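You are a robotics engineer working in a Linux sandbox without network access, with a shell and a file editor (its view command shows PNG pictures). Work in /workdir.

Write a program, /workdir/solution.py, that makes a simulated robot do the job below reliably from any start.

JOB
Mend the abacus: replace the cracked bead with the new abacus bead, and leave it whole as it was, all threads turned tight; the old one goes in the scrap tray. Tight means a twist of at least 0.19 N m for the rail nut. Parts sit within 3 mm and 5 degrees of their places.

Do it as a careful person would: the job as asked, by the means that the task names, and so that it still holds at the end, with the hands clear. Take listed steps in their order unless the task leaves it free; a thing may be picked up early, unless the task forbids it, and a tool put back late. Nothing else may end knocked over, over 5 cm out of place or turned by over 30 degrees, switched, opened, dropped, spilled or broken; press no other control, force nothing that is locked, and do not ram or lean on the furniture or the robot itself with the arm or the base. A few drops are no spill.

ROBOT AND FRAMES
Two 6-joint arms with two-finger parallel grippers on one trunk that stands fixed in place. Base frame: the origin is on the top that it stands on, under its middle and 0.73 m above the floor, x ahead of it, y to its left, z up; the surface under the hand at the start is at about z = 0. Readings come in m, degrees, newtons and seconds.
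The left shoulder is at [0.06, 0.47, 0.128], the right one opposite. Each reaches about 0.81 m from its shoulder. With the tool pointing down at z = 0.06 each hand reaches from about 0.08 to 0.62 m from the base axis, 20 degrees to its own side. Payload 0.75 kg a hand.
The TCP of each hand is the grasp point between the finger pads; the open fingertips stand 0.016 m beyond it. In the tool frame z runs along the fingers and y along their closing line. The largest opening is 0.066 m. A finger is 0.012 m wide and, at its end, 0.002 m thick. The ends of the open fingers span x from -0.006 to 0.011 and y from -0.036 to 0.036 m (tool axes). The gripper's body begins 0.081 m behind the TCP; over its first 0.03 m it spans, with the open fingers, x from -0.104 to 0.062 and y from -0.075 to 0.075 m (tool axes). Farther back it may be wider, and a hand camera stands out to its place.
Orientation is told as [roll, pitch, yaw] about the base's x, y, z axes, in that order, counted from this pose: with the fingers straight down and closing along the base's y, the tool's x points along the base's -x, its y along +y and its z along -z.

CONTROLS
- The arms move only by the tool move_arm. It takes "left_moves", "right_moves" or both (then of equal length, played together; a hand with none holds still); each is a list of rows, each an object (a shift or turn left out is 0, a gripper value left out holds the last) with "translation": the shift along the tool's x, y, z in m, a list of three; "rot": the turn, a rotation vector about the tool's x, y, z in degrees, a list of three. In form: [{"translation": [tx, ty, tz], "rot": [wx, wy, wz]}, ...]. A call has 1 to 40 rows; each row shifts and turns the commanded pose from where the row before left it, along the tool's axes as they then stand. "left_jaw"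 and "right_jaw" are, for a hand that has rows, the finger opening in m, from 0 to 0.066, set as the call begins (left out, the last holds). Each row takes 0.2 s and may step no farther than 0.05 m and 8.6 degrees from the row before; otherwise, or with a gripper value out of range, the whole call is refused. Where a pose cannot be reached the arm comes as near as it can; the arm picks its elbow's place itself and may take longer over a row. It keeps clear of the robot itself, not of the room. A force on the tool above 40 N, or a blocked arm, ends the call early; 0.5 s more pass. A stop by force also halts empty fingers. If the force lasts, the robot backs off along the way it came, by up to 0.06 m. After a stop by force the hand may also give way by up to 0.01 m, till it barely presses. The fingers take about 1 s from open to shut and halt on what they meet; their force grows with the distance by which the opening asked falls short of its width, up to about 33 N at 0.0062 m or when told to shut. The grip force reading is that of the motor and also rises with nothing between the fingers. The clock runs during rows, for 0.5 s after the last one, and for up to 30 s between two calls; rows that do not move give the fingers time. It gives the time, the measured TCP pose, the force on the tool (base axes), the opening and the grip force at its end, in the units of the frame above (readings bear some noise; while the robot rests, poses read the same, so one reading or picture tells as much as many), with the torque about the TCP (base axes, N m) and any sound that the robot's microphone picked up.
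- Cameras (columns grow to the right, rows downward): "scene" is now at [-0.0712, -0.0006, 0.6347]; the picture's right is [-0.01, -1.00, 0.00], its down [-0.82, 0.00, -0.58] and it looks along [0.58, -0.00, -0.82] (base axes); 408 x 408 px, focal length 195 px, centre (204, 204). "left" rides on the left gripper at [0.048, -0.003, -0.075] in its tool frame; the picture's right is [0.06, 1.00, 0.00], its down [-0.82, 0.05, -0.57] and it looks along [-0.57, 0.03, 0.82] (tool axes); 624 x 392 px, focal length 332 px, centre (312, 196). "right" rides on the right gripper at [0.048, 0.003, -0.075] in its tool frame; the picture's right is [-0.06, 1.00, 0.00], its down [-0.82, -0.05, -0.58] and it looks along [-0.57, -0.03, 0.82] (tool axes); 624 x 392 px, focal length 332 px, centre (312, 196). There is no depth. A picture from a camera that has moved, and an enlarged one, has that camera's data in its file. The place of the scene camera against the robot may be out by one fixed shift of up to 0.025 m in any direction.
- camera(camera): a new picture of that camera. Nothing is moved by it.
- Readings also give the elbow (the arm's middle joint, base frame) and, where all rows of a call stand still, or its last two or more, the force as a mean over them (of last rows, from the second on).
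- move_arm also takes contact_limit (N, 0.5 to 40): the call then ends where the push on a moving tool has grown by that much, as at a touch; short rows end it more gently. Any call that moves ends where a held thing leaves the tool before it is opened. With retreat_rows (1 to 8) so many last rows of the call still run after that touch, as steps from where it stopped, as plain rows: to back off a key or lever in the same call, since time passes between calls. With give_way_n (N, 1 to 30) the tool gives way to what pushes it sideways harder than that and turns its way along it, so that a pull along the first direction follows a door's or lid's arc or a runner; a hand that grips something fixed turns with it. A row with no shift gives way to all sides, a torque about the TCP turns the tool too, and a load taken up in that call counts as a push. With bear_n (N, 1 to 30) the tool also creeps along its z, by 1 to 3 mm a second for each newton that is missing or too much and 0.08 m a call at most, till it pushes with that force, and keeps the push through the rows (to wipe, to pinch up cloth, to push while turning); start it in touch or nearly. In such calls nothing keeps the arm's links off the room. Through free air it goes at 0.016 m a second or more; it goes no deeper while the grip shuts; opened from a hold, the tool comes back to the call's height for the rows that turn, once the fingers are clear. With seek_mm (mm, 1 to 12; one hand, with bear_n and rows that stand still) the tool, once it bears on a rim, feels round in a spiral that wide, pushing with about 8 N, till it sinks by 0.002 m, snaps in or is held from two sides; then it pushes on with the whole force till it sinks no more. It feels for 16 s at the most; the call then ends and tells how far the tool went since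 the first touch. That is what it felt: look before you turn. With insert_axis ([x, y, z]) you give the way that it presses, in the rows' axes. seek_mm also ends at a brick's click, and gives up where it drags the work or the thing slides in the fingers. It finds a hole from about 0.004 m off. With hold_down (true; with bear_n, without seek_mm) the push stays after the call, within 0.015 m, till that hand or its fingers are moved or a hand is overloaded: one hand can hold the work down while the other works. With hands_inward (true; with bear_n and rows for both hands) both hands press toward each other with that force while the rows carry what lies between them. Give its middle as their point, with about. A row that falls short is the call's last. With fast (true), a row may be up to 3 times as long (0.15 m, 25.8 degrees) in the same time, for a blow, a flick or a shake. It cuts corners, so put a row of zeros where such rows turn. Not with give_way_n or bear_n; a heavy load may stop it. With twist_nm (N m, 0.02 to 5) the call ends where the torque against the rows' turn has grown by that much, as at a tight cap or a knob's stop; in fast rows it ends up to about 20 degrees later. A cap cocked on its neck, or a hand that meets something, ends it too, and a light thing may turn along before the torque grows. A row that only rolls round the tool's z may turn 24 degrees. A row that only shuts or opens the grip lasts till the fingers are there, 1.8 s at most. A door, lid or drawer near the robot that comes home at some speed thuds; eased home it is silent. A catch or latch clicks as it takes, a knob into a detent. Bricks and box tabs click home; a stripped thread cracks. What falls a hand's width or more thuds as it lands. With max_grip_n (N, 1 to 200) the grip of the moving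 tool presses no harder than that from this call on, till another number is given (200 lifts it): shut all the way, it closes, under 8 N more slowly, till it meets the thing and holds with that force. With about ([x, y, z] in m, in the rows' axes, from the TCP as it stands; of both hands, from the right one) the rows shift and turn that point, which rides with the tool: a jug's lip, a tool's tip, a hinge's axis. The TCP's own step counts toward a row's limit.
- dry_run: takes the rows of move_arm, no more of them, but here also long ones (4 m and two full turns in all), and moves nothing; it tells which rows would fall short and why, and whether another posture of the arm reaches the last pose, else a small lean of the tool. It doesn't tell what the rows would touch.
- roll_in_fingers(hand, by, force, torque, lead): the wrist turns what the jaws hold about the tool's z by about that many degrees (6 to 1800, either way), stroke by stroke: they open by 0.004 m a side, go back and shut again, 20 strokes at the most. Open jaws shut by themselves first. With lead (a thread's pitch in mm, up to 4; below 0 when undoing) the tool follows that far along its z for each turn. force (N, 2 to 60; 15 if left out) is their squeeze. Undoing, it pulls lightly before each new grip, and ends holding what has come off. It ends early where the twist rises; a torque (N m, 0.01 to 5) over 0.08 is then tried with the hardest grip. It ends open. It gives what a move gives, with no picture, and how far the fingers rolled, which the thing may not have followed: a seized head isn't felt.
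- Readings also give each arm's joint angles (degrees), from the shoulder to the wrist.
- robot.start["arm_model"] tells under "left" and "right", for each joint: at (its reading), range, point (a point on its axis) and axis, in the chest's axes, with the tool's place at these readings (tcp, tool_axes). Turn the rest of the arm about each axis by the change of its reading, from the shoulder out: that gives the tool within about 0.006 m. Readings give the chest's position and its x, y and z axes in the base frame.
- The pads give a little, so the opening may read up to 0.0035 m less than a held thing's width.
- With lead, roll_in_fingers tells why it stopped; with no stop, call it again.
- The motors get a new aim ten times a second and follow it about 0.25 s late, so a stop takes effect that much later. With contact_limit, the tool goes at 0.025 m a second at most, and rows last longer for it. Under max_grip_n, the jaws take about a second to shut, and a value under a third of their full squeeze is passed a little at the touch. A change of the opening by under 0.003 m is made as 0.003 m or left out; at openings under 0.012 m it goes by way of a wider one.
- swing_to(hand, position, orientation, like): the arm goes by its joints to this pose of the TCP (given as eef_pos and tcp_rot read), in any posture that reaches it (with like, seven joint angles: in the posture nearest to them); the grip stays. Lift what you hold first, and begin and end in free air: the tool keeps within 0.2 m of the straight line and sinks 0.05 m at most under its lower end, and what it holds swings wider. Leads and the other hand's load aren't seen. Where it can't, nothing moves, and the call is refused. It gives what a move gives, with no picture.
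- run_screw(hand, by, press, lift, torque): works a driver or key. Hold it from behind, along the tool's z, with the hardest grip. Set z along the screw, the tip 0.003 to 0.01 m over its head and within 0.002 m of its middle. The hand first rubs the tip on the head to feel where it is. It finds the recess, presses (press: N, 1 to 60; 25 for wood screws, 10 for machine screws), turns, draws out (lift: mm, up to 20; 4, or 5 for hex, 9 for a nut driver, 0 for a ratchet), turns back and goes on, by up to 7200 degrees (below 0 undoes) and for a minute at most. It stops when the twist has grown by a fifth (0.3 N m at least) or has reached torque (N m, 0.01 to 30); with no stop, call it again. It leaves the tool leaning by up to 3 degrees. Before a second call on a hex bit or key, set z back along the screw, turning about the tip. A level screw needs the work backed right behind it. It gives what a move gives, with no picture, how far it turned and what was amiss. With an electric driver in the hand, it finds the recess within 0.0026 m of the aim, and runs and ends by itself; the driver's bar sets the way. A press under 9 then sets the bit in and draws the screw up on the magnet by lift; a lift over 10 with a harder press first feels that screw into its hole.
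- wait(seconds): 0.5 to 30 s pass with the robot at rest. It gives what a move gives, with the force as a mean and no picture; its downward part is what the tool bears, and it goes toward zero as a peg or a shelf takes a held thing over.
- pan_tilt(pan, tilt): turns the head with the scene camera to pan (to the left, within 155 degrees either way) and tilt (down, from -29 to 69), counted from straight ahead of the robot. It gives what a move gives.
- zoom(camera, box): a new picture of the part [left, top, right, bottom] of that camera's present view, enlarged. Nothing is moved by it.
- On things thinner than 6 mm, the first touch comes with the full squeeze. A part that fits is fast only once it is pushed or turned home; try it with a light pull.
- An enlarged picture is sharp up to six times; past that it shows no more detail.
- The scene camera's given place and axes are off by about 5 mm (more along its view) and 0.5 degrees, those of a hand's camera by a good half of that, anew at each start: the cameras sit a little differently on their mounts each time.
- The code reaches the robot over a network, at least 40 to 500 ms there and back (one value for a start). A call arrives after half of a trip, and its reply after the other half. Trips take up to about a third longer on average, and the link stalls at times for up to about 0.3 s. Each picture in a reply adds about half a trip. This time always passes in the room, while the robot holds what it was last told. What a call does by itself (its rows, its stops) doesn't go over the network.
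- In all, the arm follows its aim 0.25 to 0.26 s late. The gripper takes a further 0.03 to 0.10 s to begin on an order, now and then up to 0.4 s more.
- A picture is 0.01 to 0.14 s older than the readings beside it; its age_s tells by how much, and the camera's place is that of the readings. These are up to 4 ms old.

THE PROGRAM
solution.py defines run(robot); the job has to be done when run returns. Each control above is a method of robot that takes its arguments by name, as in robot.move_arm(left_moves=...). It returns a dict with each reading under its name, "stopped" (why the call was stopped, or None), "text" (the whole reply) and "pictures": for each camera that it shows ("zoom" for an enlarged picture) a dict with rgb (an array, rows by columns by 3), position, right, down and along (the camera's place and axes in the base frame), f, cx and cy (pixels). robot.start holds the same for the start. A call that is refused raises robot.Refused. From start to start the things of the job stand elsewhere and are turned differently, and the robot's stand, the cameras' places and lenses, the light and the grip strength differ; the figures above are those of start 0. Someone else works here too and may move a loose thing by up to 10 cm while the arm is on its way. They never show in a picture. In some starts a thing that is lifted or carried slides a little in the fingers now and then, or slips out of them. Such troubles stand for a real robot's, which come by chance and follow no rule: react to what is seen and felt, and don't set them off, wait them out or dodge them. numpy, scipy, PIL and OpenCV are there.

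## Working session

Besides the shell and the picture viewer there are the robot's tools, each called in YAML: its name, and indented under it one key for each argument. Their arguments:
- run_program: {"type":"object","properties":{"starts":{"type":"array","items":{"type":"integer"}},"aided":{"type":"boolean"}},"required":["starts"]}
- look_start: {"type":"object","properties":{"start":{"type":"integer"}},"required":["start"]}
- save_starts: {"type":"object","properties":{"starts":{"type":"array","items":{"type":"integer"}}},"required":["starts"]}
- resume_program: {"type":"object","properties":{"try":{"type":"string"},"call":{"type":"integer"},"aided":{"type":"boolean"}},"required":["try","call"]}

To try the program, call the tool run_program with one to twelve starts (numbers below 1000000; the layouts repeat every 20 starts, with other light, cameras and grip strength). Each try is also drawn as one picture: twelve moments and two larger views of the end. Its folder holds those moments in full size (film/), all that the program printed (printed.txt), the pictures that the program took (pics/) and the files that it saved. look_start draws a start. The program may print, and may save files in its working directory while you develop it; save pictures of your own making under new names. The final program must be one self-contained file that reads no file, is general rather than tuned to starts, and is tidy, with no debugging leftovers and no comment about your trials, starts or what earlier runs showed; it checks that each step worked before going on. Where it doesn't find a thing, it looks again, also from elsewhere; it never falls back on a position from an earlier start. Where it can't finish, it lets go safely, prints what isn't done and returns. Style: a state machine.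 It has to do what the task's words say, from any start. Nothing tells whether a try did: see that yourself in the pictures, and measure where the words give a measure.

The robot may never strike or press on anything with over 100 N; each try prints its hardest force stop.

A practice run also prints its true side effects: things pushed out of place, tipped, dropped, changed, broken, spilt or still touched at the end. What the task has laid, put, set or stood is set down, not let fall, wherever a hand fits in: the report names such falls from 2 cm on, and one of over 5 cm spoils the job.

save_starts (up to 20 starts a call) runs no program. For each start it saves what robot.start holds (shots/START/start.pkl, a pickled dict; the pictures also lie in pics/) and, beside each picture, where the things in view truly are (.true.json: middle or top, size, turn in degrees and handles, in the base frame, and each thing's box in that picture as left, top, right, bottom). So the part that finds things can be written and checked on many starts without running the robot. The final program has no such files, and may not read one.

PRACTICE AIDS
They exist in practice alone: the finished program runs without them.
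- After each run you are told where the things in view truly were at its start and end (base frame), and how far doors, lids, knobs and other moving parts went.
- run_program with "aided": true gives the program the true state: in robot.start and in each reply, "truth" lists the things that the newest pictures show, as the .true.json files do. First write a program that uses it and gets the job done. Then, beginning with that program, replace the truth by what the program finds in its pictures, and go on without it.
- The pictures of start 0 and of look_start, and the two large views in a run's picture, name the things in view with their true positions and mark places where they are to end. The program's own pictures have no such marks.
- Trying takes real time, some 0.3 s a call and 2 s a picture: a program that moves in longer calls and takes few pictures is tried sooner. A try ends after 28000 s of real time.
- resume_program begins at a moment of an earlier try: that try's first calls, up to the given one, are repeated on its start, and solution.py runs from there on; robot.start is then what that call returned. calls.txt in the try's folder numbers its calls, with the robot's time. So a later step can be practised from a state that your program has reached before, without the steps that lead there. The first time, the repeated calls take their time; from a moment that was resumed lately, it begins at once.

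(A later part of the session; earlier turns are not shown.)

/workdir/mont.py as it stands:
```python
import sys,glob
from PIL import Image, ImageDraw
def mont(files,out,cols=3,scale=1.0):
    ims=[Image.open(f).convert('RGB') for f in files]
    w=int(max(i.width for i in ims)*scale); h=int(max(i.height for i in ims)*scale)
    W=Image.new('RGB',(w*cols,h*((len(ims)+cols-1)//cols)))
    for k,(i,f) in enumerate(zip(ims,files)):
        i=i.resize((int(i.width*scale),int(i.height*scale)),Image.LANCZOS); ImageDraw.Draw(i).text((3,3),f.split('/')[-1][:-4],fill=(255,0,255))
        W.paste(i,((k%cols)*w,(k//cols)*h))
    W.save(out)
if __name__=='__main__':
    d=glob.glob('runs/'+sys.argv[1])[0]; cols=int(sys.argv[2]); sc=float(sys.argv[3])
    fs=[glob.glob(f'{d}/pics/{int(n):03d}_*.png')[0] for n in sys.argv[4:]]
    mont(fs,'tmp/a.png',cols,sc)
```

```bash
cd /workdir; python3 -c "
from PIL import Image
a=[Image.open('runs/011_start0/film/'+f) for f in ('02_52s.png','07_239s.png')]
print(a[0].size)
w,h=a[0].size
im=Image.new('RGB',(1400,700))
for k,i in enumerate(a): im.paste(i.crop((int(w*.2),int(h*.1),int(w*.65),int(h*.55))).resize((700,700),Image.LANCZOS),(700*k,0))
im.save('tmp/a.png')"; awk '$1>=220 && $1<=246' runs/011_start0/log.txt | cut -c1-150 | grep -v fit
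```

```text
(640, 400)
 220.4     line [231. 254.  56.] miss [ 0.61 -0.45 -1.24] [ 0.53  0.27 -0.17]
 220.4     on_table True [229.2 255.5] 179.6
 220.4 UNSCREW far rail nut left
 225.7    travel left [335.   7. 206.] yaw -180 lean 4 top 215 miss [-0.06 -0.54 -2.  ]
 225.7     sight True [334.8  102.52] 270.04
 225.7     stud [ 0.    0.12 -0.12]
 225.7     settle True 0.0s [-0.4  -1.56 -2.39] -> [-0.4  -1.56 -2.39] [-0.07 -0.1  -0.13]
 227.9     line [335.   7. 180.] miss [-0.64  0.46 -3.89] [ 0.63  0.52 -0.11]
 227.9     sight True [334.81 102.43] 270.03
 227.9     stud [ 0.05 -0.04 -0.38]
 230.7     settle True 2.8s [-1.29  0.22 -3.75] -> [0.01 0.47 1.08] [ 0.06  0.01 -0.01]
 231.9     grip 0 (200,) w 0.0244
 238.6    STOP stopped in row 13 (left hand): the force on the tool passed its limit at 47 N (the readings are from after the stop); the commanded pos
 238.6 RECOVER far rail nut left
 241.9     grip 0.039 () w 0.0374
 243.4     line [305.   7. 208.] miss [-0.19  0.67 -3.15] [ 1.33  0.71 -0.04]
 244.3     set_aim [0. 0. 0. 0. 0. 0.]
 244.3 UNSCREW far rail nut left
```

View /workdir/tmp/a.png

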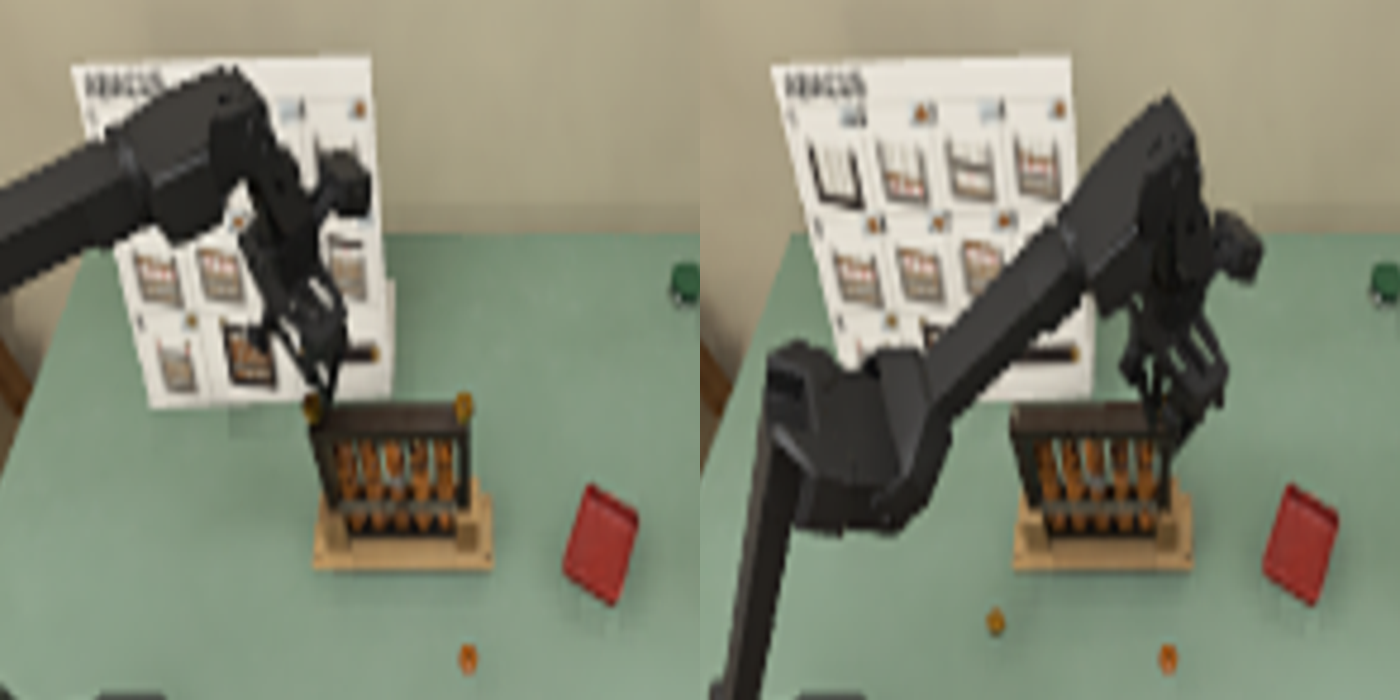

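```bash
cd /workdir; for s in 4 6 14; do cat runs/011_start$s/printed.txt | cut -c1-600; done; awk '$1>=658 && $1<=847' runs/011_start4/log.txt | cut -c1-150 | grep -v fit
```

```text
 None
 the twist at the wrist rose to the torque asked for
The abacus is mended, its nuts are tight, and the cracked bead is in the scrap tray.
t 1035 stops 0
 the twist at the wrist rose to the torque asked for
 the twist at the wrist rose to the torque asked for
The abacus is mended, its nuts are tight, and the cracked bead is in the scrap tray.
t 1024 stops 2
 None
 the twist at the wrist rose to the torque asked for
The abacus is mended, its nuts are tight, and the cracked bead is in the scrap tray.
t 1434 stops 2
 658.7     line [163. -93.  57.] miss [0.43 1.16 0.75] [-0.03 -0.24  0.16]
 658.7     gauge True [1.26 0.19 0.02] [-0.51 -0.45 -0.  ]
 658.7 PUT_ON near rail nut right
 664.8    travel right [268. -93. 206.] yaw 180 lean 1 top 215 miss [1.32 0.02 0.33]
 664.8     gauge True [ 1.47  0.08 -0.1 ] [-0.45  0.2  -0.  ]
 664.8     sight True [284.23   2.61] 89.87
 666.7     line [283. -93. 201.] miss [ 0.33  1.05 -0.26] [ 0.03 -0.23 -0.01]
 668.0     line [283. -93. 195.] miss [-0.86 -0.83 -0.36] [0.02 0.07 0.01]
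 668.0     gauge True [ 1.72  0.1  -0.41] [-0.49  0.36 -0.  ]
 671.2     settle True 3.2s [-1.17 -1.49 -1.54] -> [-0.16  0.19 -0.86] [-0.25  0.43 -0.49]
 672.8     line [282. -93. 183.] miss [-0.67  0.12 -2.68] [-0.23  0.13  0.24]
 672.8     gauge True [ 1.65  0.09 -0.29] [-0.58  0.35 -0.  ]
 672.8     on_frame (array([-95.39,  -0.28, 168.36]), array([168.36, 168.36])) belief [-95.59  -0.64 168.54]
 675.4     grip 0.039 () w 0.0392
 675.4 SCREW_ON near rail nut right
 675.4     sight True [284.34   2.57] 89.88
 675.4     stud [ 0.6  -0.09  5.15]
 679.1     settle True 3.7s [1.74 0.52 0.06] -> [ 0.24 -0.32 -0.8 ] [-0.81 -0.05  0.35]
 681.0     grip 0 (9,) w 0.0246
 681.9     line [284. -93. 185.] miss [-0.2   0.18 -1.8 ] [-0.1 -0.   0.1]
 689.6     sight True [284.24   2.73] 89.88
 689.6     stud [ 0.58 -0.01  4.45]
 694.4     settle False 4.8s [-0.52  1.03  4.46] -> [1.69 0.77 3.06] [ 0.75 -1.14 -0.23]
 696.1     grip 0 (9,) w 0.024
 703.3     sight True [284.25   2.88] 89.85
 703.3     stud [ 0.26 -0.23  3.85]
 705.2     settle True 1.9s [ 1.04 -0.78 -0.21] -> [ 0.11 -0.16 -0.36] [ 0.71 -0.78 -0.  ]
 707.1     grip 0 (9,) w 0.0232
 714.3     sight True [284.33   2.83] 89.89
 714.3     stud [ 0.12 -0.12  2.86]
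 717.3     settle True 3.0s [ 0.63 -2.13 -0.94] -> [ 0.19  0.26 -0.03] [ 1.27 -0.47 -0.53]
 719.4     grip 0 (9,) w 0.0235
 726.7     sight True [284.36   2.69] 89.86
 726.7     stud [-0.08 -0.07  2.18]
 728.6     settle True 1.9s [-0.26  0.4  -0.53] -> [-0.11 -0.1  -0.2 ] [ 1.39 -0.29 -0.09]
 730.7     grip 0 (9,) w 0.0235
 738.0     sight True [284.33   2.88] 89.85
 738.0     stud [ 0.38 -0.31  1.68]
 738.0     settle True 0.0s [ 0.27 -0.5   0.12] -> [ 0.27 -0.5   0.12] [ 1.2  -0.49  0.52]
 741.0     grip 0 (9,) w 0.024
 748.4     sight True [284.21   2.97] 89.78
 748.4     stud [ 0.33 -0.31  1.01]
 752.9     settle True 1.8s [ 1.56  1.32 -0.41] -> [-0.32 -0.15 -0.67] [ 1.08 -0.33  0.11]
 752.9 TIGHTEN near rail nut right
 753.8     grip 0.037 () w 0.0373
 844.9     line [287. -90. 211.] miss [-0.46 -0.72 -0.72] [-0.22 -0.05  0.1 ]
 845.8     set_aim [0. 0. 0. 0. 0. 0.]
 845.8 PICK_UP far rail nut right
```

```bash
cd /workdir; awk '$1>=398 && $1<=475' runs/011_start6/log.txt | cut -c1-150 | grep -v 'fit v.*n1[0-9][0-9]'
```

```text
 398.3     grip 0.066 () w 0.066
 398.3     in_tray True
 398.3 PICK_UP new bead left
 405.5    travel left [326. 257.  57.] yaw -30 lean 41 top 215 miss [ 8.94 -1.67  1.05]
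 405.5       fit v069 n6 0.80 68 [-0.94 -0.34 -0.12] [ 0.16  0.19 -0.  ]
 405.5     on_table True [327.94 258.23] -30.7
 407.4     line [324. 260.  31.] miss [-0.08  1.45  2.27] [-0.23 -0.74 -0.29]
 407.4     settle True 0.0s [-0.08  1.45  2.27] -> [-0.08  1.45  2.27] [-0.23 -0.74 -0.29]
 407.4       fit v070 n6 0.83 86 [4.9  0.33 0.08] [0.1  0.29 0.  ]
 407.4     on_table True [328.3  258.71] -30.0
 408.8     line [324. 261.  17.] miss [ 1.25 -1.51 -0.74] [ 0.26 -0.09 -0.66]
 412.0    STOP stopped in row 1 (left hand): the force on the tool passed its limit at 49 N (the readings are from after the stop); the commanded pose
 412.0 RECOVER new bead left
 414.9     grip 0.0421 () w 0.0421
 416.4     line [323. 262.  47.] miss [-4.51 -0.57  0.39] [ 0.24 -0.15 -0.88]
 417.2     set_aim [ 0.    0.    0.   -0.03  0.06  0.  ]
 417.2 PICK_UP new bead left
 421.1    travel left [325. 262.  57.] yaw -45 lean 41 top 120 miss [ 0.56 -1.5   3.67]
 421.1       fit v071 n6 0.79 69 [-1.85 -0.44  0.11] [ 0.04  0.17 -0.  ]
 421.1     on_table True [328.54 258.47] -44.9
 422.9     line [325. 262.  31.] miss [-0.5   2.07 -0.47] [-0.01  0.09  0.41]
 422.9     settle True 0.0s [-0.5   2.07 -0.47] -> [-0.5   2.07 -0.47] [-0.01  0.09  0.41]
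 422.9       fit v072 n6 0.82 85 [ 0.33 -0.06  0.26] [0.1  0.21 0.  ]
 422.9     on_table True [328.55 258.39] -45.4
 424.6     line [325. 262.  17.] miss [-0.18 -1.35 -0.74] [ 0.05 -0.29 -0.39]
 428.3    STOP stopped in row 1 (left hand): the force on the tool passed its limit at 43 N (the readings are from after the stop); the commanded pose
 428.3 RECOVER new bead left
 431.2     grip 0.0421 () w 0.0421
 432.6     line [326. 263.  47.] miss [-1.89  1.03  0.13] [ 0.44 -0.05 -0.63]
 433.4     set_aim [0. 0. 0. 0. 0. 0.]
 433.4 PICK_UP new bead left
 444.5    travel left [326. 264.  55.] yaw 120 lean 28 top 310 miss [ 1.86 -0.78  2.91]
 444.5       fit v073 n6 0.93 65 [ 0.11 -0.6  -0.23] [ 0.    0.02 -0.  ]
 444.5     on_table True [327.22 257.91] 119.4
 446.4     line [324. 263.  29.] miss [-1.32 -0.57 -0.64] [-0.22 -0.08 -0.15]
 446.4     settle True 0.0s [-1.32 -0.57 -0.64] -> [-1.32 -0.57 -0.64] [-0.22 -0.08 -0.15]
 446.4       fit v074 n6 0.95 82 [0.22 0.12 0.27] [-0.04  0.07  0.  ]
 446.4     on_table True [327.59 257.94] 119.8
 448.0     line [325. 263.  15.] miss [-0.47 -0.9   0.25] [ 0.21  0.26 -0.32]
 448.0     settle True 0.0s [-0.47 -0.9   0.25] -> [-0.47 -0.9   0.25] [ 0.21  0.26 -0.32]
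 449.2     grip 0 () w 0.0265
 451.0     line [325. 263.  55.] miss [ 0.15  1.19 -1.06] [ 0.18 -0.06  0.3 ]
 451.0       fit v075 n6 1.00 70 [-0.17 -0.01  0.94] [ 0.24 -0.25  0.  ]
 451.0     gauge True [-3.72  0.03 -1.77] [ -0.23 -30.25  -0.06]
 451.0 SET_DOWN new bead left
 457.4    travel left [321. 517.  55.] yaw 120 lean 28 top 215 miss [-0.68 -0.72 -0.95]
 457.4       fit v076 n6 1.00 70 [ 0.01  0.01 -0.01] [ 0.13 -0.08  0.  ]
 457.4     gauge True [-3.74  0.06 -1.78] [ -0.36 -30.33  -0.09]
 459.9     line [321. 517.  13.] miss [ 1.01 -0.56 -3.04] [-0.04  0.19 -0.02]
 461.7     grip 0.042 () w 0.0416
 463.1     line [321. 519.  56.] miss [ 0.34 -0.15 -0.42] [-0.06  0.07  0.41]
 463.1       fit v077 n6 0.96 65 [-0.06  0.78  0.27] [-0.04  0.05 -0.  ]
 463.1     on_table True [322.62 511.5 ] 120.0
 463.1 PICK_UP new bead left
 467.5    travel left [323. 513.  58.] yaw 60 lean 2 top 60 miss [0.46 0.64 0.28]
 467.5       fit v078 n6 0.99 76 [-0.12 -0.05  0.37] [-0.04  0.1   0.  ]
 467.5     on_table True [322.09 512.1 ] 59.6
 469.3     line [323. 514.  32.] miss [0.66 1.61 0.72] [ 0.28 -0.15 -0.37]
 469.3     settle True 0.0s [0.66 1.61 0.72] -> [0.66 1.61 0.72] [ 0.28 -0.15 -0.37]
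 469.3       fit v079 n6 0.97 91 [0.03 0.38 0.74] [ 0.05  0.09 -0.  ]
 469.3     on_table True [322.62 512.2 ] 60.4
 470.8     line [323. 514.  18.] miss [-0.05 -0.27 -0.13] [-0.16  0.18  0.08]
 470.8     settle True 0.0s [-0.05 -0.27 -0.13] -> [-0.05 -0.27 -0.13] [-0.16  0.18  0.08]
 471.9     grip 0 () w 0.0273
 473.7     line [323. 514.  58.] miss [-0.09  0.68 -1.88] [0.39 0.09 0.16]
 473.7       fit v080 n6 1.00 72 [0.48 0.02 1.61] [-0.02  0.31  0.  ]
 473.7     gauge True [-0.48  0.02 -1.6 ] [ 0.02  0.31 -0.  ]
 473.7 PUT_ON new bead left
```

```bash
cd /workdir; awk '$1>=400 && $1<=470' runs/011_start4/log.txt | cut -c1-150 | grep -v 'fit v.*n1[0-9][0-9]'
```

```text
 400.6     grip 0.066 () w 0.0659
 400.6     in_tray True
 400.6 PICK_UP new bead right
 412.9    travel right [130. -21.  58.] yaw 180 lean 21 top 215 miss [-1.43 -0.13 -1.33]
 412.9       fit v066 n6 0.87 67 [-1.36  0.32 -0.99] [ 0.02 -0.05  0.  ]
 412.9     on_table True [127.25 -21.53] -179.9
 415.2     line [129. -22.  32.] miss [-0.05  0.93 -0.05] [ 0.04 -0.25  0.18]
 415.2     settle True 0.0s [-0.05  0.93 -0.05] -> [-0.05  0.93 -0.05] [ 0.04 -0.25  0.18]
 415.2       fit v067 n6 0.85 85 [ 2.22  0.19 -0.44] [ 0.13 -0.11  0.  ]
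 415.2     on_table True [127.48 -21.58] 179.8
 417.0     line [129. -22.  18.] miss [ 0.07 -0.86  0.72] [ 0.32 -0.14  0.11]
 417.0     settle True 0.0s [ 0.07 -0.86  0.72] -> [ 0.07 -0.86  0.72] [ 0.32 -0.14  0.11]
 418.3     grip 0 () w 0.0267
 420.2     line [129. -22.  58.] miss [ 0.86 -0.61  1.85] [ 0.12  0.14 -0.51]
 420.2       fit v068 n6 0.72 50 [-0.57 -0.04  0.83] [ 0.53  0.49 -0.  ]
 420.2       like 0.48
 420.2       fit v068 n6 0.74 50 [-0.6  -0.06  0.88] [ 0.41  0.36 -0.  ]
 420.2       like 0.48
 420.2     gauge False [ 2.89  0.   -0.6 ] [ 0. 20.  0.]
 420.2 SET_DOWN new bead right
 427.7    travel right [ 293. -305.   58.] yaw 150 lean 22 top 215 miss [ 0.19 -1.21  1.73]
 427.7       fit v069 n6 0.97 65 [-0.66 -0.03  0.83] [ 0.56  0.9  -0.  ]
 427.7       like 0.45
 427.7       fit v069 n6 0.84 57 [-0.08 -0.04  0.41] [ 0.14 -0.53  0.  ]
 427.7       like 0.48
 427.7     gauge False [ 2.89  0.   -0.6 ] [ 0. 20.  0.]
 430.5     line [ 293. -305.   16.] miss [ 0.73  1.07 -2.52] [-0.11 -0.09 -0.28]
 432.4     grip 0.042 () w 0.0413
 433.9     line [ 293. -305.   58.] miss [-0.79  1.19 -0.61] [-0.07  0.33 -0.44]
 433.9       fit v070 n6 0.87 69 [-3.01  0.17  1.2 ] [-0.06 -0.03 -0.  ]
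 433.9     on_table True [ 291.21 -304.09] 150.4
 433.9 PICK_UP new bead right
 439.9    travel right [ 293. -303.   58.] yaw 30 lean 1 top 60 miss [1.12 1.36 0.36]
 439.9       fit v071 n6 0.96 73 [-0.24  0.19  0.14] [-0.    0.07  0.  ]
 439.9     on_table True [ 291.37 -304.85] 30.3
 442.0     line [ 293. -304.   32.] miss [ 0.57  0.09 -0.3 ] [ 0.24 -0.19  0.12]
 442.0     settle True 0.0s [ 0.57  0.09 -0.3 ] -> [ 0.57  0.09 -0.3 ] [ 0.24 -0.19  0.12]
 442.0       fit v072 n6 0.90 83 [0.23 0.32 0.19] [-0.11  0.02 -0.  ]
 442.0     on_table True [ 291.17 -305.01] 30.3
 443.8     line [ 293. -304.   18.] miss [ 0.16 -0.16  0.32] [-0.02  0.12  0.06]
 443.8     settle True 0.0s [ 0.16 -0.16  0.32] -> [ 0.16 -0.16  0.32] [-0.02  0.12  0.06]
 444.9     grip 0 () w 0.0273
 446.8     line [ 293. -304.   58.] miss [-0.95 -0.67 -1.03] [-0.21  0.23 -0.05]
 446.8       fit v073 n6 0.97 70 [-0.54 -0.01  1.2 ] [-0.29  0.21  0.  ]
 446.8     gauge True [ 0.54 -0.05 -1.21] [ 0.29  0.21 -0.01]
 446.8 PUT_ON new bead right
 452.6    travel right [285.  19. 189.] yaw 90 lean 3 top 215 miss [-0.75 -1.97 -6.86]
 452.6       fit v074 n6 0.85 46 [ 0.05  0.01 -0.06] [-0.04 -0.04 -0.  ]
 452.6     gauge True [ 0.49 -0.05 -1.16] [ 0.33  0.17 -0.01]
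 452.6     sight True [284.98   1.96] 89.90
 454.5     line [285.   4. 185.] miss [-1.41 -0.9   2.94] [-0.08  0.41  0.04]
 455.6     line [285.   4. 179.] miss [ 0.39 -0.29  0.39] [ 0.02 -0.29  0.02]
 455.6       fit v075 n6 0.79 45 [-0.13 -0.01  0.15] [-0.08  0.2   0.  ]
 455.6     gauge True [ 0.64 -0.07 -1.31] [ 0.41  0.38 -0.01]
 463.3     settle True 7.7s [-0.03 -0.76 -0.71] -> [ 0.37 -0.12 -0.83] [ 0.03 -0.51  0.11]
 464.8     line [285.   4. 166.] miss [-1.63 -1.04 -8.26] [-0.98  0.57  0.11]
 464.8       fit v076 n6 0.87 46 [ 0.02  0.01 -0.01] [ 0.02 -0.02  0.  ]
 464.8     gauge True [ 0.62 -0.07 -1.3 ] [ 0.39  0.36 -0.01]
 464.8     on_frame (array([  1.73,  -2.1 , 158.51]), array([158.51, 158.51])) belief [  1.53  -1.93 158.38]
 466.7     line [285.   4. 186.] miss [-2.35 -0.16 -3.03] [-0.39  0.67 -0.06]
 466.7 PUT_ON new bead right
 467.8     line [285.  19. 188.] miss [-0.76  0.04 -2.81] [-0.54  0.18 -0.15]
 467.8       fit v077 n6 0.83 39 [ 0.02 -0.   -0.06] [ 0.04  0.16 -0.  ]
 467.8     gauge True [ 0.62 -0.06 -1.24] [ 0.35  0.52 -0.01]
 467.8     sight True [284.93   2.09] 89.91
 469.8     line [285.   4. 185.] miss [-0.45 -1.04  4.36] [0.46 0.02 0.53]
```

```bash
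cd /workdir; awk '$1>=1002 && $1<=1108' runs/011_start14/log.txt | cut -c1-150 | grep -v 'fit v'; echo; awk '$1>=1108 && $1<=1264' runs/011_start14/log.txt | cut -c1-150 | grep -E 'settle|on_frame'
```

```text
1002.3     line [389.  46.  58.] miss [ 1.04 -0.65  5.02] [-0.6  -0.5   0.31]
1002.3     gauge True [-3.71 -0.11 -0.49] [-0.05  0.12 -0.  ]
1002.3 PUT_ON far rail nut left
1009.3    travel left [177.   5. 205.] yaw 180 lean 1 top 215 miss [2.61 0.72 2.29]
1009.3     gauge True [-3.17 -0.11 -0.49] [-0.08  2.29 -0.  ]
1009.3     sight True [188.63 100.82] 269.90
1011.3     line [192.   5. 201.] miss [-2.87 -1.72 -1.46] [ 0.38  0.08 -0.01]
1012.6     line [192.   5. 195.] miss [0.68 0.78 1.45] [0.19 0.29 0.03]
1012.6     gauge True [-3.42 -0.15 -0.81] [-0.02 -0.22 -0.  ]
1021.4     settle False 8.8s [0.08 1.02 0.3 ] -> [-1.27  0.83 -0.73] [0.15 0.68 0.67]
1022.9     line [192.   5. 183.] miss [ 1.87 -0.45 -5.2 ] [ 0.36 -0.11 -0.01]
1022.9     gauge True [-3.24 -0.11 -0.78] [-0.05  0.57 -0.  ]
1022.9     on_frame (array([ 95.86,  -0.51, 171.9 ]), array([171.9, 171.9])) belief [ 95.97  -0.51 171.38]
1025.1     line [192.   5. 203.] miss [ 1.24 -1.49 -4.66] [0.57 0.06 0.31]
1025.1 PUT_ON far rail nut left
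1026.1     line [177.   5. 205.] miss [ 2.25 -0.91 -0.45] [-0.39 -0.32  0.23]
1026.1     gauge True [-2.98 -0.13 -0.5 ] [-0.04  3.21 -0.  ]
1026.1     sight True [188.61 100.91] 269.87
1028.1     line [192.   5. 201.] miss [-2.28 -0.33 -3.76] [ 0.33  0.1  -0.07]
1029.5     line [192.   5. 195.] miss [0.41 0.79 2.76] [ 0.03 -0.19 -0.02]
1029.5     gauge True [-3.42 -0.12 -0.81] [-0.02 -0.19 -0.  ]
1038.4     settle False 8.9s [0.15 0.84 1.76] -> [-0.15 -0.64  0.  ] [-0.15  0.61  0.14]
1039.9     line [192.   5. 183.] miss [ 0.07  2.77 -6.37] [1.05 0.3  0.06]
1039.9     gauge True [-3.35 -0.11 -0.63] [-0.07  0.55 -0.  ]
1039.9     on_frame (array([ 99.01,   1.07, 172.83]), array([172.83, 172.83])) belief [ 99.18   1.06 172.3 ]
1042.1     line [192.   5. 203.] miss [ 0.98  1.95 -5.29] [1.09 0.34 0.47]
1042.1 PUT_ON far rail nut left
1043.1     line [177.   5. 205.] miss [ 0.86  3.07 -2.88] [0.53 0.05 0.27]
1043.1     gauge True [-3.2  -0.12 -0.47] [-0.1   2.13 -0.  ]
1043.1     sight True [188.58 100.84] 269.85
1045.2     line [192.   5. 201.] miss [ 0.44  0.22 -3.09] [ 0.59  0.32 -0.16]
1046.6     line [192.   5. 195.] miss [-0.37  0.07  2.42] [0.08 0.02 0.29]
1046.6     gauge True [-3.01 -0.12 -0.9 ] [-0.09  1.22 -0.  ]
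1053.0     settle True 6.4s [-1.84 -0.04  0.74] -> [-0.07 -0.26  0.02] [-0.13 -0.58 -0.  ]
1054.5     line [192.   5. 183.] miss [-1.45  1.48 -6.45] [ 0.78  0.41 -0.09]
1054.5     gauge True [-3.1  -0.08 -0.83] [-0.19  1.11 -0.  ]
1054.5     on_frame (array([ 98.12,   2.43, 173.04]), array([173.04, 173.04])) belief [ 98.08   2.56 172.58]
1056.8     line [192.   5. 203.] miss [ 0.41  1.05 -0.67] [ 0.3  -0.   -0.03]
1056.8 PUT_ON far rail nut left
1057.9     line [177.   5. 205.] miss [1.51 1.51 3.26] [ 0.05 -0.1  -0.21]
1057.9     gauge True [-3.17 -0.09 -0.56] [-0.23  2.12 -0.  ]
1057.9     sight True [188.69 100.96] 269.85
1059.8     line [192.   5. 201.] miss [-2.18 -1.41 -4.18] [0.12 0.3  0.05]
1061.3     line [192.   5. 195.] miss [1.78 0.16 3.75] [0.03 0.11 0.1 ]
1061.3     gauge True [-3.08 -0.1  -0.97] [-0.17  0.7   0.  ]
1070.0     settle False 8.7s [0.79 0.58 2.46] -> [-0.55 -0.55 -0.54] [ 0.19 -0.61 -0.5 ]
1071.4     line [192.   5. 182.] miss [-3.66  2.38 -6.33] [ 1.09  0.49 -0.37]
1071.4     gauge True [-3.22 -0.08 -0.8 ] [-0.22  0.68  0.  ]
1071.4     on_frame (array([ 98.58,   4.8 , 173.13]), array([173.13, 173.13])) belief [ 98.58   4.62 172.27]
1073.3     line [192.   5. 203.] miss [-2.65  1.74 -0.87] [ 0.64  0.16 -0.23]
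1073.3 PUT_ON far rail nut left
1074.3     line [177.   5. 205.] miss [-0.3   1.24  2.04] [-0.2   0.21 -0.11]
1074.3     gauge True [-3.1  -0.07 -1.02] [-0.22  0.46  0.  ]
1074.3     sight True [188.69 100.94] 269.83
1076.3     line [192.   5. 200.] miss [-2.68 -0.32  0.12] [ 0.33 -0.16 -0.24]
1077.6     line [192.   5. 194.] miss [-0.67  0.66  0.42] [ 0.04  0.15 -0.21]
1077.6     gauge True [-3.01 -0.09 -0.98] [-0.22  0.99 -0.  ]
1086.3     settle False 8.7s [-1.62  1.   -0.  ] -> [-0.77 -1.26  0.77] [-0.78  0.29  0.9 ]
1087.8     line [192.   5. 182.] miss [-0.8  -0.89 -6.18] [0.62 0.08 0.1 ]
1087.8     gauge True [-2.82 -0.08 -1.07] [-0.19  1.52 -0.  ]
1087.8     on_frame (array([ 95.29,   2.14, 173.2 ]), array([173.2, 173.2])) belief [ 95.32   1.95 172.73]
1090.1     line [192.   5. 202.] miss [ 0.37 -1.32  1.72] [-0.29  0.01 -0.24]
1090.1 PUT_ON far rail nut left
1091.1     line [177.   5. 204.] miss [ 2.97 -0.16  4.34] [-0.47 -0.39  0.08]
1091.1     gauge True [-3.04 -0.08 -0.56] [-0.22  2.83 -0.  ]
1091.1     sight True [188.66 100.96] 269.84
1093.1     line [192.   5. 201.] miss [-4.67 -1.7  -3.51] [ 0.1   0.5  -0.06]
1094.5     line [192.   5. 195.] miss [2.15 1.53 1.4 ] [ 0.11 -0.19 -0.03]
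1094.5     gauge True [-3.39 -0.09 -0.74] [-0.2   0.17  0.  ]
1102.4     settle True 7.9s [ 1.65  2.01 -0.07] -> [-0.02  0.04  0.77] [0.12 0.46 0.02]
1103.8     line [192.   5. 183.] miss [-0.32  1.21 -6.11] [ 0.91 -0.15  0.13]
1103.8     gauge True [-3.13 -0.09 -0.9 ] [-0.2   0.68  0.  ]
1103.8     on_frame (array([ 97.48,   1.37, 173.14]), array([173.14, 173.14])) belief [ 97.46   1.54 172.69]
1106.0     line [192.   5. 203.] miss [ 0.91 -0.02 -6.86] [ 1.11 -0.05  0.05]
1106.0 PUT_ON far rail nut left
1107.0     line [177.   5. 205.] miss [-0.37  0.38 -2.26] [ 0.15 -0.17  0.06]
1107.0     gauge True [-3.19 -0.08 -0.5 ] [-0.25  2.16 -0.  ]
1107.0     sight True [188.71 100.97] 269.84

1114.6     settle True 3.9s [-1.02  1.53  1.73] -> [0.18 0.03 0.12] [-0.44  0.35  1.01]
1116.1     on_frame (array([ 98.67,   0.91, 173.07]), array([173.07, 173.07])) belief [ 98.74   0.88 172.84]
1129.9     settle True 7.3s [-0.33 -0.01  1.26] -> [ 0.08 -0.23 -0.67] [ 0.54 -0.02  0.02]
1131.3     on_frame (array([ 95.48,   2.31, 173.33]), array([173.33, 173.33])) belief [ 95.55   2.57 172.76]
1146.5     settle False 8.9s [0.99 0.35 1.07] -> [-0.28  1.21  0.1 ] [ 0.75  1.38 -0.45]
1147.9     on_frame (array([ 97.76,   0.43, 173.13]), array([173.13, 173.13])) belief [ 97.59   0.74 172.63]
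1163.7     settle False 8.9s [1.19 0.35 5.4 ] -> [ 1.09 -0.29 -1.79] [-0.04  0.17  0.  ]
1165.3     on_frame (array([ 96.99,   2.03, 173.23]), array([173.23, 173.23])) belief [ 97.01   2.06 172.67]
1178.2     settle True 6.2s [-1.95 -0.6   2.4 ] -> [-0.   -0.28  0.31] [ 0.13 -0.01 -0.73]
1179.6     on_frame (array([ 97.23,   1.88, 173.17]), array([173.17, 173.17])) belief [ 97.18   1.95 172.66]
1195.0     settle False 8.7s [-1.34  0.15  4.6 ] -> [ 1.26  0.53 -1.06] [ 0.93  0.22 -2.37]
1196.6     on_frame (array([ 96.  ,   1.3 , 173.04]), array([173.04, 173.04])) belief [ 96.08   1.42 172.85]
1211.7     settle False 8.7s [-1.02  1.16 -2.09] -> [ 0.4  -0.23  0.25] [-0.32  0.54  0.79]
1213.1     on_frame (array([ 96.92,  -0.94, 172.49]), array([172.49, 172.49])) belief [ 97.07  -0.95 171.99]
1227.8     settle False 8.6s [-0.79  0.78  0.26] -> [-0.19 -0.81  0.04] [-0.31  0.26  1.62]
1229.2     on_frame (array([ 98.09,  -0.02, 172.94]), array([172.94, 172.94])) belief [ 98.27   0.17 172.47]
1242.8     settle True 7.0s [ 0.96  1.79 -0.47] -> [-0.24  0.12  0.06] [0.62 0.03 0.03]
1244.3     on_frame (array([ 95.65,   2.43, 173.27]), array([173.27, 173.27])) belief [ 95.53   2.62 172.85]
1259.5     settle False 9.0s [ 0.93  2.14 -0.12] -> [ 0.01  0.76 -1.48] [0.06 0.72 1.07]
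1261.1     on_frame (array([ 95.38,  -1.51, 167.62]), array([167.62, 167.62])) belief [ 95.4   -1.25 167.27]
```

```bash
cd /workdir; awk '$1>=158 && $1<=373' runs/011_start14/log.txt | cut -c1-150 | grep -E 'stud|on_frame|settle False' | awk '{$1=$1};1' | head -50; echo; awk '$1>=692 && $1<=803' runs/011_start14/log.txt | cut -c1-130 | grep -vE 'fit v.*n1[0-9][0-9]|settle True|line'
```

```text
164.7 stud [-0.13 -0.15 -0.33]
166.7 stud [ 0.04 -0.47 -0.99]
171.2 settle False 4.5s [-1.58 1.27 -3.08] -> [ 0.04 0.48 -1.91] [ 0.94 0.13 -0. ]
179.2 stud [-0.01 -0.66 -0.36]
192.9 stud [ 0.46 -0.49 -0.01]
196.1 stud [ 0.46 -0.36 -0.07]
206.9 stud [ 0.5 -0.3 0.72]
215.5 stud [ 0.52 -0.39 1.4 ]
219.7 settle False 4.2s [-1.28 -0.71 -1.3 ] -> [ 0.92 -0.64 1.16] [ 0.4 -0.07 -0.37]
227.6 stud [ 0.62 -0.33 2.18]
238.4 stud [ 0.6 -0.24 3.06]
246.7 stud [ 0.56 -0.21 3.77]
257.8 stud [-0.02 0.46 4.7 ]
262.1 settle False 4.3s [-1.24 1.48 -4.18] -> [ 0.62 -1.77 2.28] [1.27 0.22 0.18]
270.6 stud [-0.08 0.12 4.92]
282.1 stud [-0.15 0.05 4.84]
286.5 settle False 4.4s [-0.95 -1.36 0.01] -> [ 0.54 -0.68 0.89] [1.96 0.2 0.17]
294.4 stud [ 0.38 -0.07 5.13]
298.8 settle False 4.4s [ 0.56 -0.98 -1.64] -> [-0.41 -0.07 -2.89] [2.18 0.55 0.25]
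306.4 stud [-0.04 0.09 5. ]
316.7 stud [0.14 0.45 4.88]
327.1 stud [0.06 0.14 4.46]
338.5 stud [0.22 0.49 4.97]
349.5 stud [-0.11 0.41 4.94]
361.8 stud [ 0.3 -0.09 5.24]
370.3 on_frame (array([ 98.93, 0.81, 177.04]), array([177.04, 177.04])) belief [ 98.96 0.52 177.06]

 692.2 PICK_UP near rail nut left
 697.1    travel left [278. 351.  57.] yaw -75 lean 0 top 215 miss [-0.32 -0.42  2.49]
 697.1       fit v112 n7 0.78 76 [-1.31 -0.16  1.22] [-0.06 -0.13 -0.  ]
 697.1     on_table True [278.05 352.08] -74.4
 699.1       fit v113 n7 0.77 87 [-1.12  0.14  0.47] [-0.03 -0.05 -0.  ]
 699.1     on_table True [277.96 352.43] -74.9
 702.1     grip 0 () w 0.0242
 703.9       fit v114 n7 0.99 84 [0.35 0.01 0.37] [ 0.   -0.44 -0.  ]
 703.9     gauge True [-0.42  0.01 -0.37] [-0.   -0.44  0.  ]
 703.9 PUT_ON near rail nut left
 706.4    STOP stopped in row 7 (left hand): the held thing left the tool; the commanded pose is now the measured one w 0.0
 706.4 RECOVER near rail nut left
 710.1     grip 0.039 () w 0.039
 712.4     set_aim [ 0.  0.  0.  0. -0.  0.]
 712.4 SEARCH near rail nut left
 714.2    travel left [279. 348. 224.] yaw -90 lean 17 top 242 miss [0.36 0.12 2.64]
 714.2     scan v115 tray [334.89 -90.87] [('near rail nut', array([277.7 , 353.75])), ('far rail nut', array([388.52,  45.88]))]
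 714.2 PICK_UP near rail nut left
 717.5    travel left [278. 354.  58.] yaw -75 lean 0 top 194 miss [-2.31  0.39 -0.28]
 717.5       fit v116 n7 0.79 76 [-1.34 -0.26  0.95] [-0.03 -0.13 -0.  ]
 717.5     on_table True [278.17 354.37] -75.0
 719.5       fit v117 n7 0.75 84 [-1.1  -0.78 -0.17] [-0.03 -0.2  -0.  ]
 719.5     on_table True [278.75 354.1 ] -75.1
 724.1     grip 0 () w 0.0227
 726.0    STOP stopped in row 5 (left hand): the held thing left the tool; the commanded pose is now the measured one w 0.0
 726.0 RECOVER near rail nut left
 729.6     grip 0.039 () w 0.039
 731.9     set_aim [0. 0. 0. 0. 0. 0.]
 731.9 SEARCH near rail nut left
 733.8    travel left [282. 348. 224.] yaw -90 lean 17 top 224 miss [ 0.27 -1.32 -0.16]
 733.8     scan v118 tray [334.89 -90.87] [('near rail nut', array([278.75, 351.34])), ('far rail nut', array([388.52,  45.88]))]
 733.8 PICK_UP near rail nut left
 737.1    travel left [279. 351.  58.] yaw -75 lean 0 top 197 miss [0.37 0.75 2.2 ]
 737.1       fit v119 n7 0.74 73 [-1.48 -0.    1.2 ] [-0.01 -0.12 -0.  ]
 737.1     on_table True [279.65 352.81] -74.9
 739.1       fit v120 n7 0.74 82 [-1.44  0.07  0.61] [-0.03  0.02 -0.  ]
 739.1     on_table True [279.55 352.72] -75.1
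 742.1     grip 0 () w 0.0227
 743.9       fit v121 n7 0.91 69 [  0.32   0.09 -10.  ] [ 0.22 -0.16  0.  ]
 743.9     gauge True [-0.34  0.12 10.  ] [-0.22 -0.16 -0.  ]
 743.9 SET_DOWN near rail nut left
 747.0    travel left [308. 192.  68.] yaw -90 lean 0 top 68 miss [ 1.54  1.59 -2.4 ]
 747.0       fit v122 n7 0.91 69 [ 0.13 -0.06  0.13] [ 0.03 -1.83  0.  ]
 747.0     gauge True [-0.74  0.06  9.87] [-0.25 -1.99  0.  ]
 751.6     grip 0.039 () w 0.0386
 753.1       fit v123 n7 0.80 74 [-1.89 -0.36  2.29] [-0.03 -0.19 -0.  ]
 753.1     on_table True [311.51 194.94] -90.1
 753.1 PICK_UP near rail nut left
 755.6    travel left [312. 195.  58.] yaw -75 lean 0 top 65 miss [-0.19 -3.98  0.35]
 755.6       fit v124 n7 0.78 73 [-0.92 -0.33 -0.6 ] [-0.06 -0.06 -0.  ]
 755.6     on_table True [311.47 194.68] -74.3
 758.5       fit v125 n7 0.77 89 [-1.25 -0.13 -0.14] [-0.07  0.11 -0.  ]
 758.5     on_table True [311.77 195.16] -75.3
 761.4     grip 0 () w 0.0241
 763.2       fit v126 n7 1.00 83 [ 1.38 -0.08 -1.32] [-0.1  -0.14 -0.  ]
 763.2     gauge True [-1.4  -0.09  1.32] [ 0.1  -0.14  0.  ]
 763.2 PUT_ON near rail nut left
 769.6    travel left [174. 197. 207.] yaw -180 lean 0 top 215 miss [ 0.71  1.   -1.2 ]
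 769.6       fit v127 n7 0.95 79 [-0.05  0.02  0.02] [-0.04 -0.04 -0.  ]
 769.6     gauge True [-1.35 -0.08  1.3 ] [ 0.14 -0.18  0.  ]
 769.6     sight True [188.55 100.45] 269.95
 772.1       fit v128 n7 0.99 82 [-0.19 -0.01  0.26] [ 0.01  0.26 -0.  ]
 772.1     gauge True [-1.12 -0.08  1.04] [0.14 0.08 0.  ]
 778.0       fit v129 n7 0.99 82 [-0.   -0.01  0.09] [ 0.03 -0.23  0.  ]
 778.0     gauge True [-1.15 -0.09  0.96] [ 0.11 -0.15  0.  ]
 778.0     on_frame (array([-94.61,   1.17, 172.7 ]), array([172.7, 172.7])) belief [-94.52   1.52 173.1 ]
 780.3 PUT_ON near rail nut left
 781.3       fit v130 n7 0.98 81 [ 0.82 -0.03  0.24] [-0.05 -0.77 -0.  ]
 781.3     gauge True [-2.09 -0.13  0.71] [ 0.16 -0.92 -0.  ]
 781.3     sight True [188.58 100.29] 269.95
 784.3       fit v131 n7 1.00 83 [-0.07  0.    0.06] [-0.08 -0.92 -0.  ]
 784.3     gauge True [-2.15 -0.14  0.65] [ 0.24 -1.84 -0.  ]
 787.8       fit v132 n7 0.90 73 [ 0.48 -0.03  0.84] [-0.07 -3.8  -0.  ]
 787.8       like 0.42
 787.8       fit v132 n7 0.96 77 [ 0.37 -0.04  0.99] [-0.06 -7.05 -0.  ]
 787.8       like 0.42
 787.8     gauge False [-2.15 -0.14  0.65] [ 0.24 -1.84 -0.  ]
 787.8     on_frame None belief [-95.77   2.69 171.25]
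 789.7 PUT_ON near rail nut left
 790.7       fit v133 n7 0.80 65 [0.77 0.05 0.82] [-0.03 -1.24 -0.  ]
 790.7       like 0.29
 790.7       fit v133 n7 0.42 28 [-1.6  -0.27  5.33] [-0.05 14.08  0.  ]
 790.7     gauge False [-2.15 -0.14  0.65] [ 0.24 -1.84 -0.  ]
 790.7 SET_DOWN near rail nut left
 795.8    travel left [278. 320.  58.] yaw 180 lean 2 top 215 miss [-2.43  0.17  2.16]
 795.8       fit v134 n7 0.81 65 [0.85 0.01 0.63] [ 0.01 -2.19 -0.  ]
 795.8       like 0.55
 795.8       fit v134 n7 0.46 30 [-3.35  0.02  9.72] [-0.04 25.11  0.  ]
 795.8     gauge False [-2.15 -0.14  0.65] [ 0.24 -1.84 -0.  ]
 800.6     grip 0.039 () w 0.0389
 802.1       fit v135 n7 0.80 75 [-1.91 -0.36  2.4 ] [ 0.05 -0.07  0.  ]
 802.1     on_table True [272.82 317.88] 178.1
 802.1 PICK_UP near rail nut left
```

```bash
cd /workdir; python3 -c "
from mont import mont
mont(['runs/011_start14/v%03d.jpg'%k for k in (114,121,132,133)]+['runs/011_start4/v%03d.jpg'%k for k in (68,69)],'tmp/a.png',2,1)"; awk '$1>=489 && $1<=537' runs/011_start4/log.txt | cut -c1-130 | grep -E 'gauge|travel|[A-Z]{4}|like';  awk '$1>=531 && $1<=550' runs/011_start6/log.txt | cut -c1-130 | grep -E 'gauge|travel|[A-Z]{4}|like|fit'
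```

```text
 489.8 PICK_UP bead right
 494.3    travel right [ 250. -420.  320.] yaw 17 lean 0 top 320 miss [ 3.45 -1.25  1.87]
 500.9    travel left [177. -15.  58.] yaw 179 lean 2 top 310 miss [-0.79  1.08 -5.47]
 508.0     gauge True [ 1.14 -0.08 -2.66] [ 0.77  0.3  -0.02]
 508.0 SET_DOWN bead left
 510.7    travel left [177. -16.  55.] yaw -180 lean 2 top 60 miss [ 1.27 -1.27  2.5 ]
 510.7     gauge True [ 1.19 -0.14 -2.72] [ 1.1   0.4  -0.03]
 516.0 PICK_UP bead left
 523.2    travel left [250. 420. 320.] yaw -17 lean 0 top 320 miss [-0.68  0.28  1.57]
 529.6    travel right [177. -18.  58.] yaw -180 lean 2 top 309 miss [-5.81  0.21  1.51]
 536.5     gauge True [ 0.24  0.01 -0.75] [-0.17  0.6   0.01]
 531.4 PICK_UP bead left
 536.4    travel left [292. 381.  58.] yaw -75 lean 2 top 215 miss [ 1.03 -0.81  0.33]
 536.4       fit v092 n6 0.97 75 [-0.41  0.13  0.14] [ 0.06  0.05 -0.  ]
 538.3       fit v093 n6 0.93 88 [0.15 0.1  0.8 ] [ 0.05  0.07 -0.  ]
 542.9       fit v094 n6 0.99 68 [ 0.06 -0.02  2.08] [ 0.47 -0.24  0.  ]
 542.9     gauge True [-0.15  0.05 -2.08] [-0.47 -0.24  0.01]
 548.4    travel left [240.  83. 188.] yaw -90 lean 2 top 215 miss [ 0.4   0.36 -1.88]
 548.4       fit v095 n6 0.55 26 [-0.67  0.01 -0.1 ] [ 0.25 -5.88  0.  ]
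 548.4     gauge True [-0.35  0.1  -2.02] [-0.72 -6.12  0.05]
 548.4 SET_DOWN bead left
```

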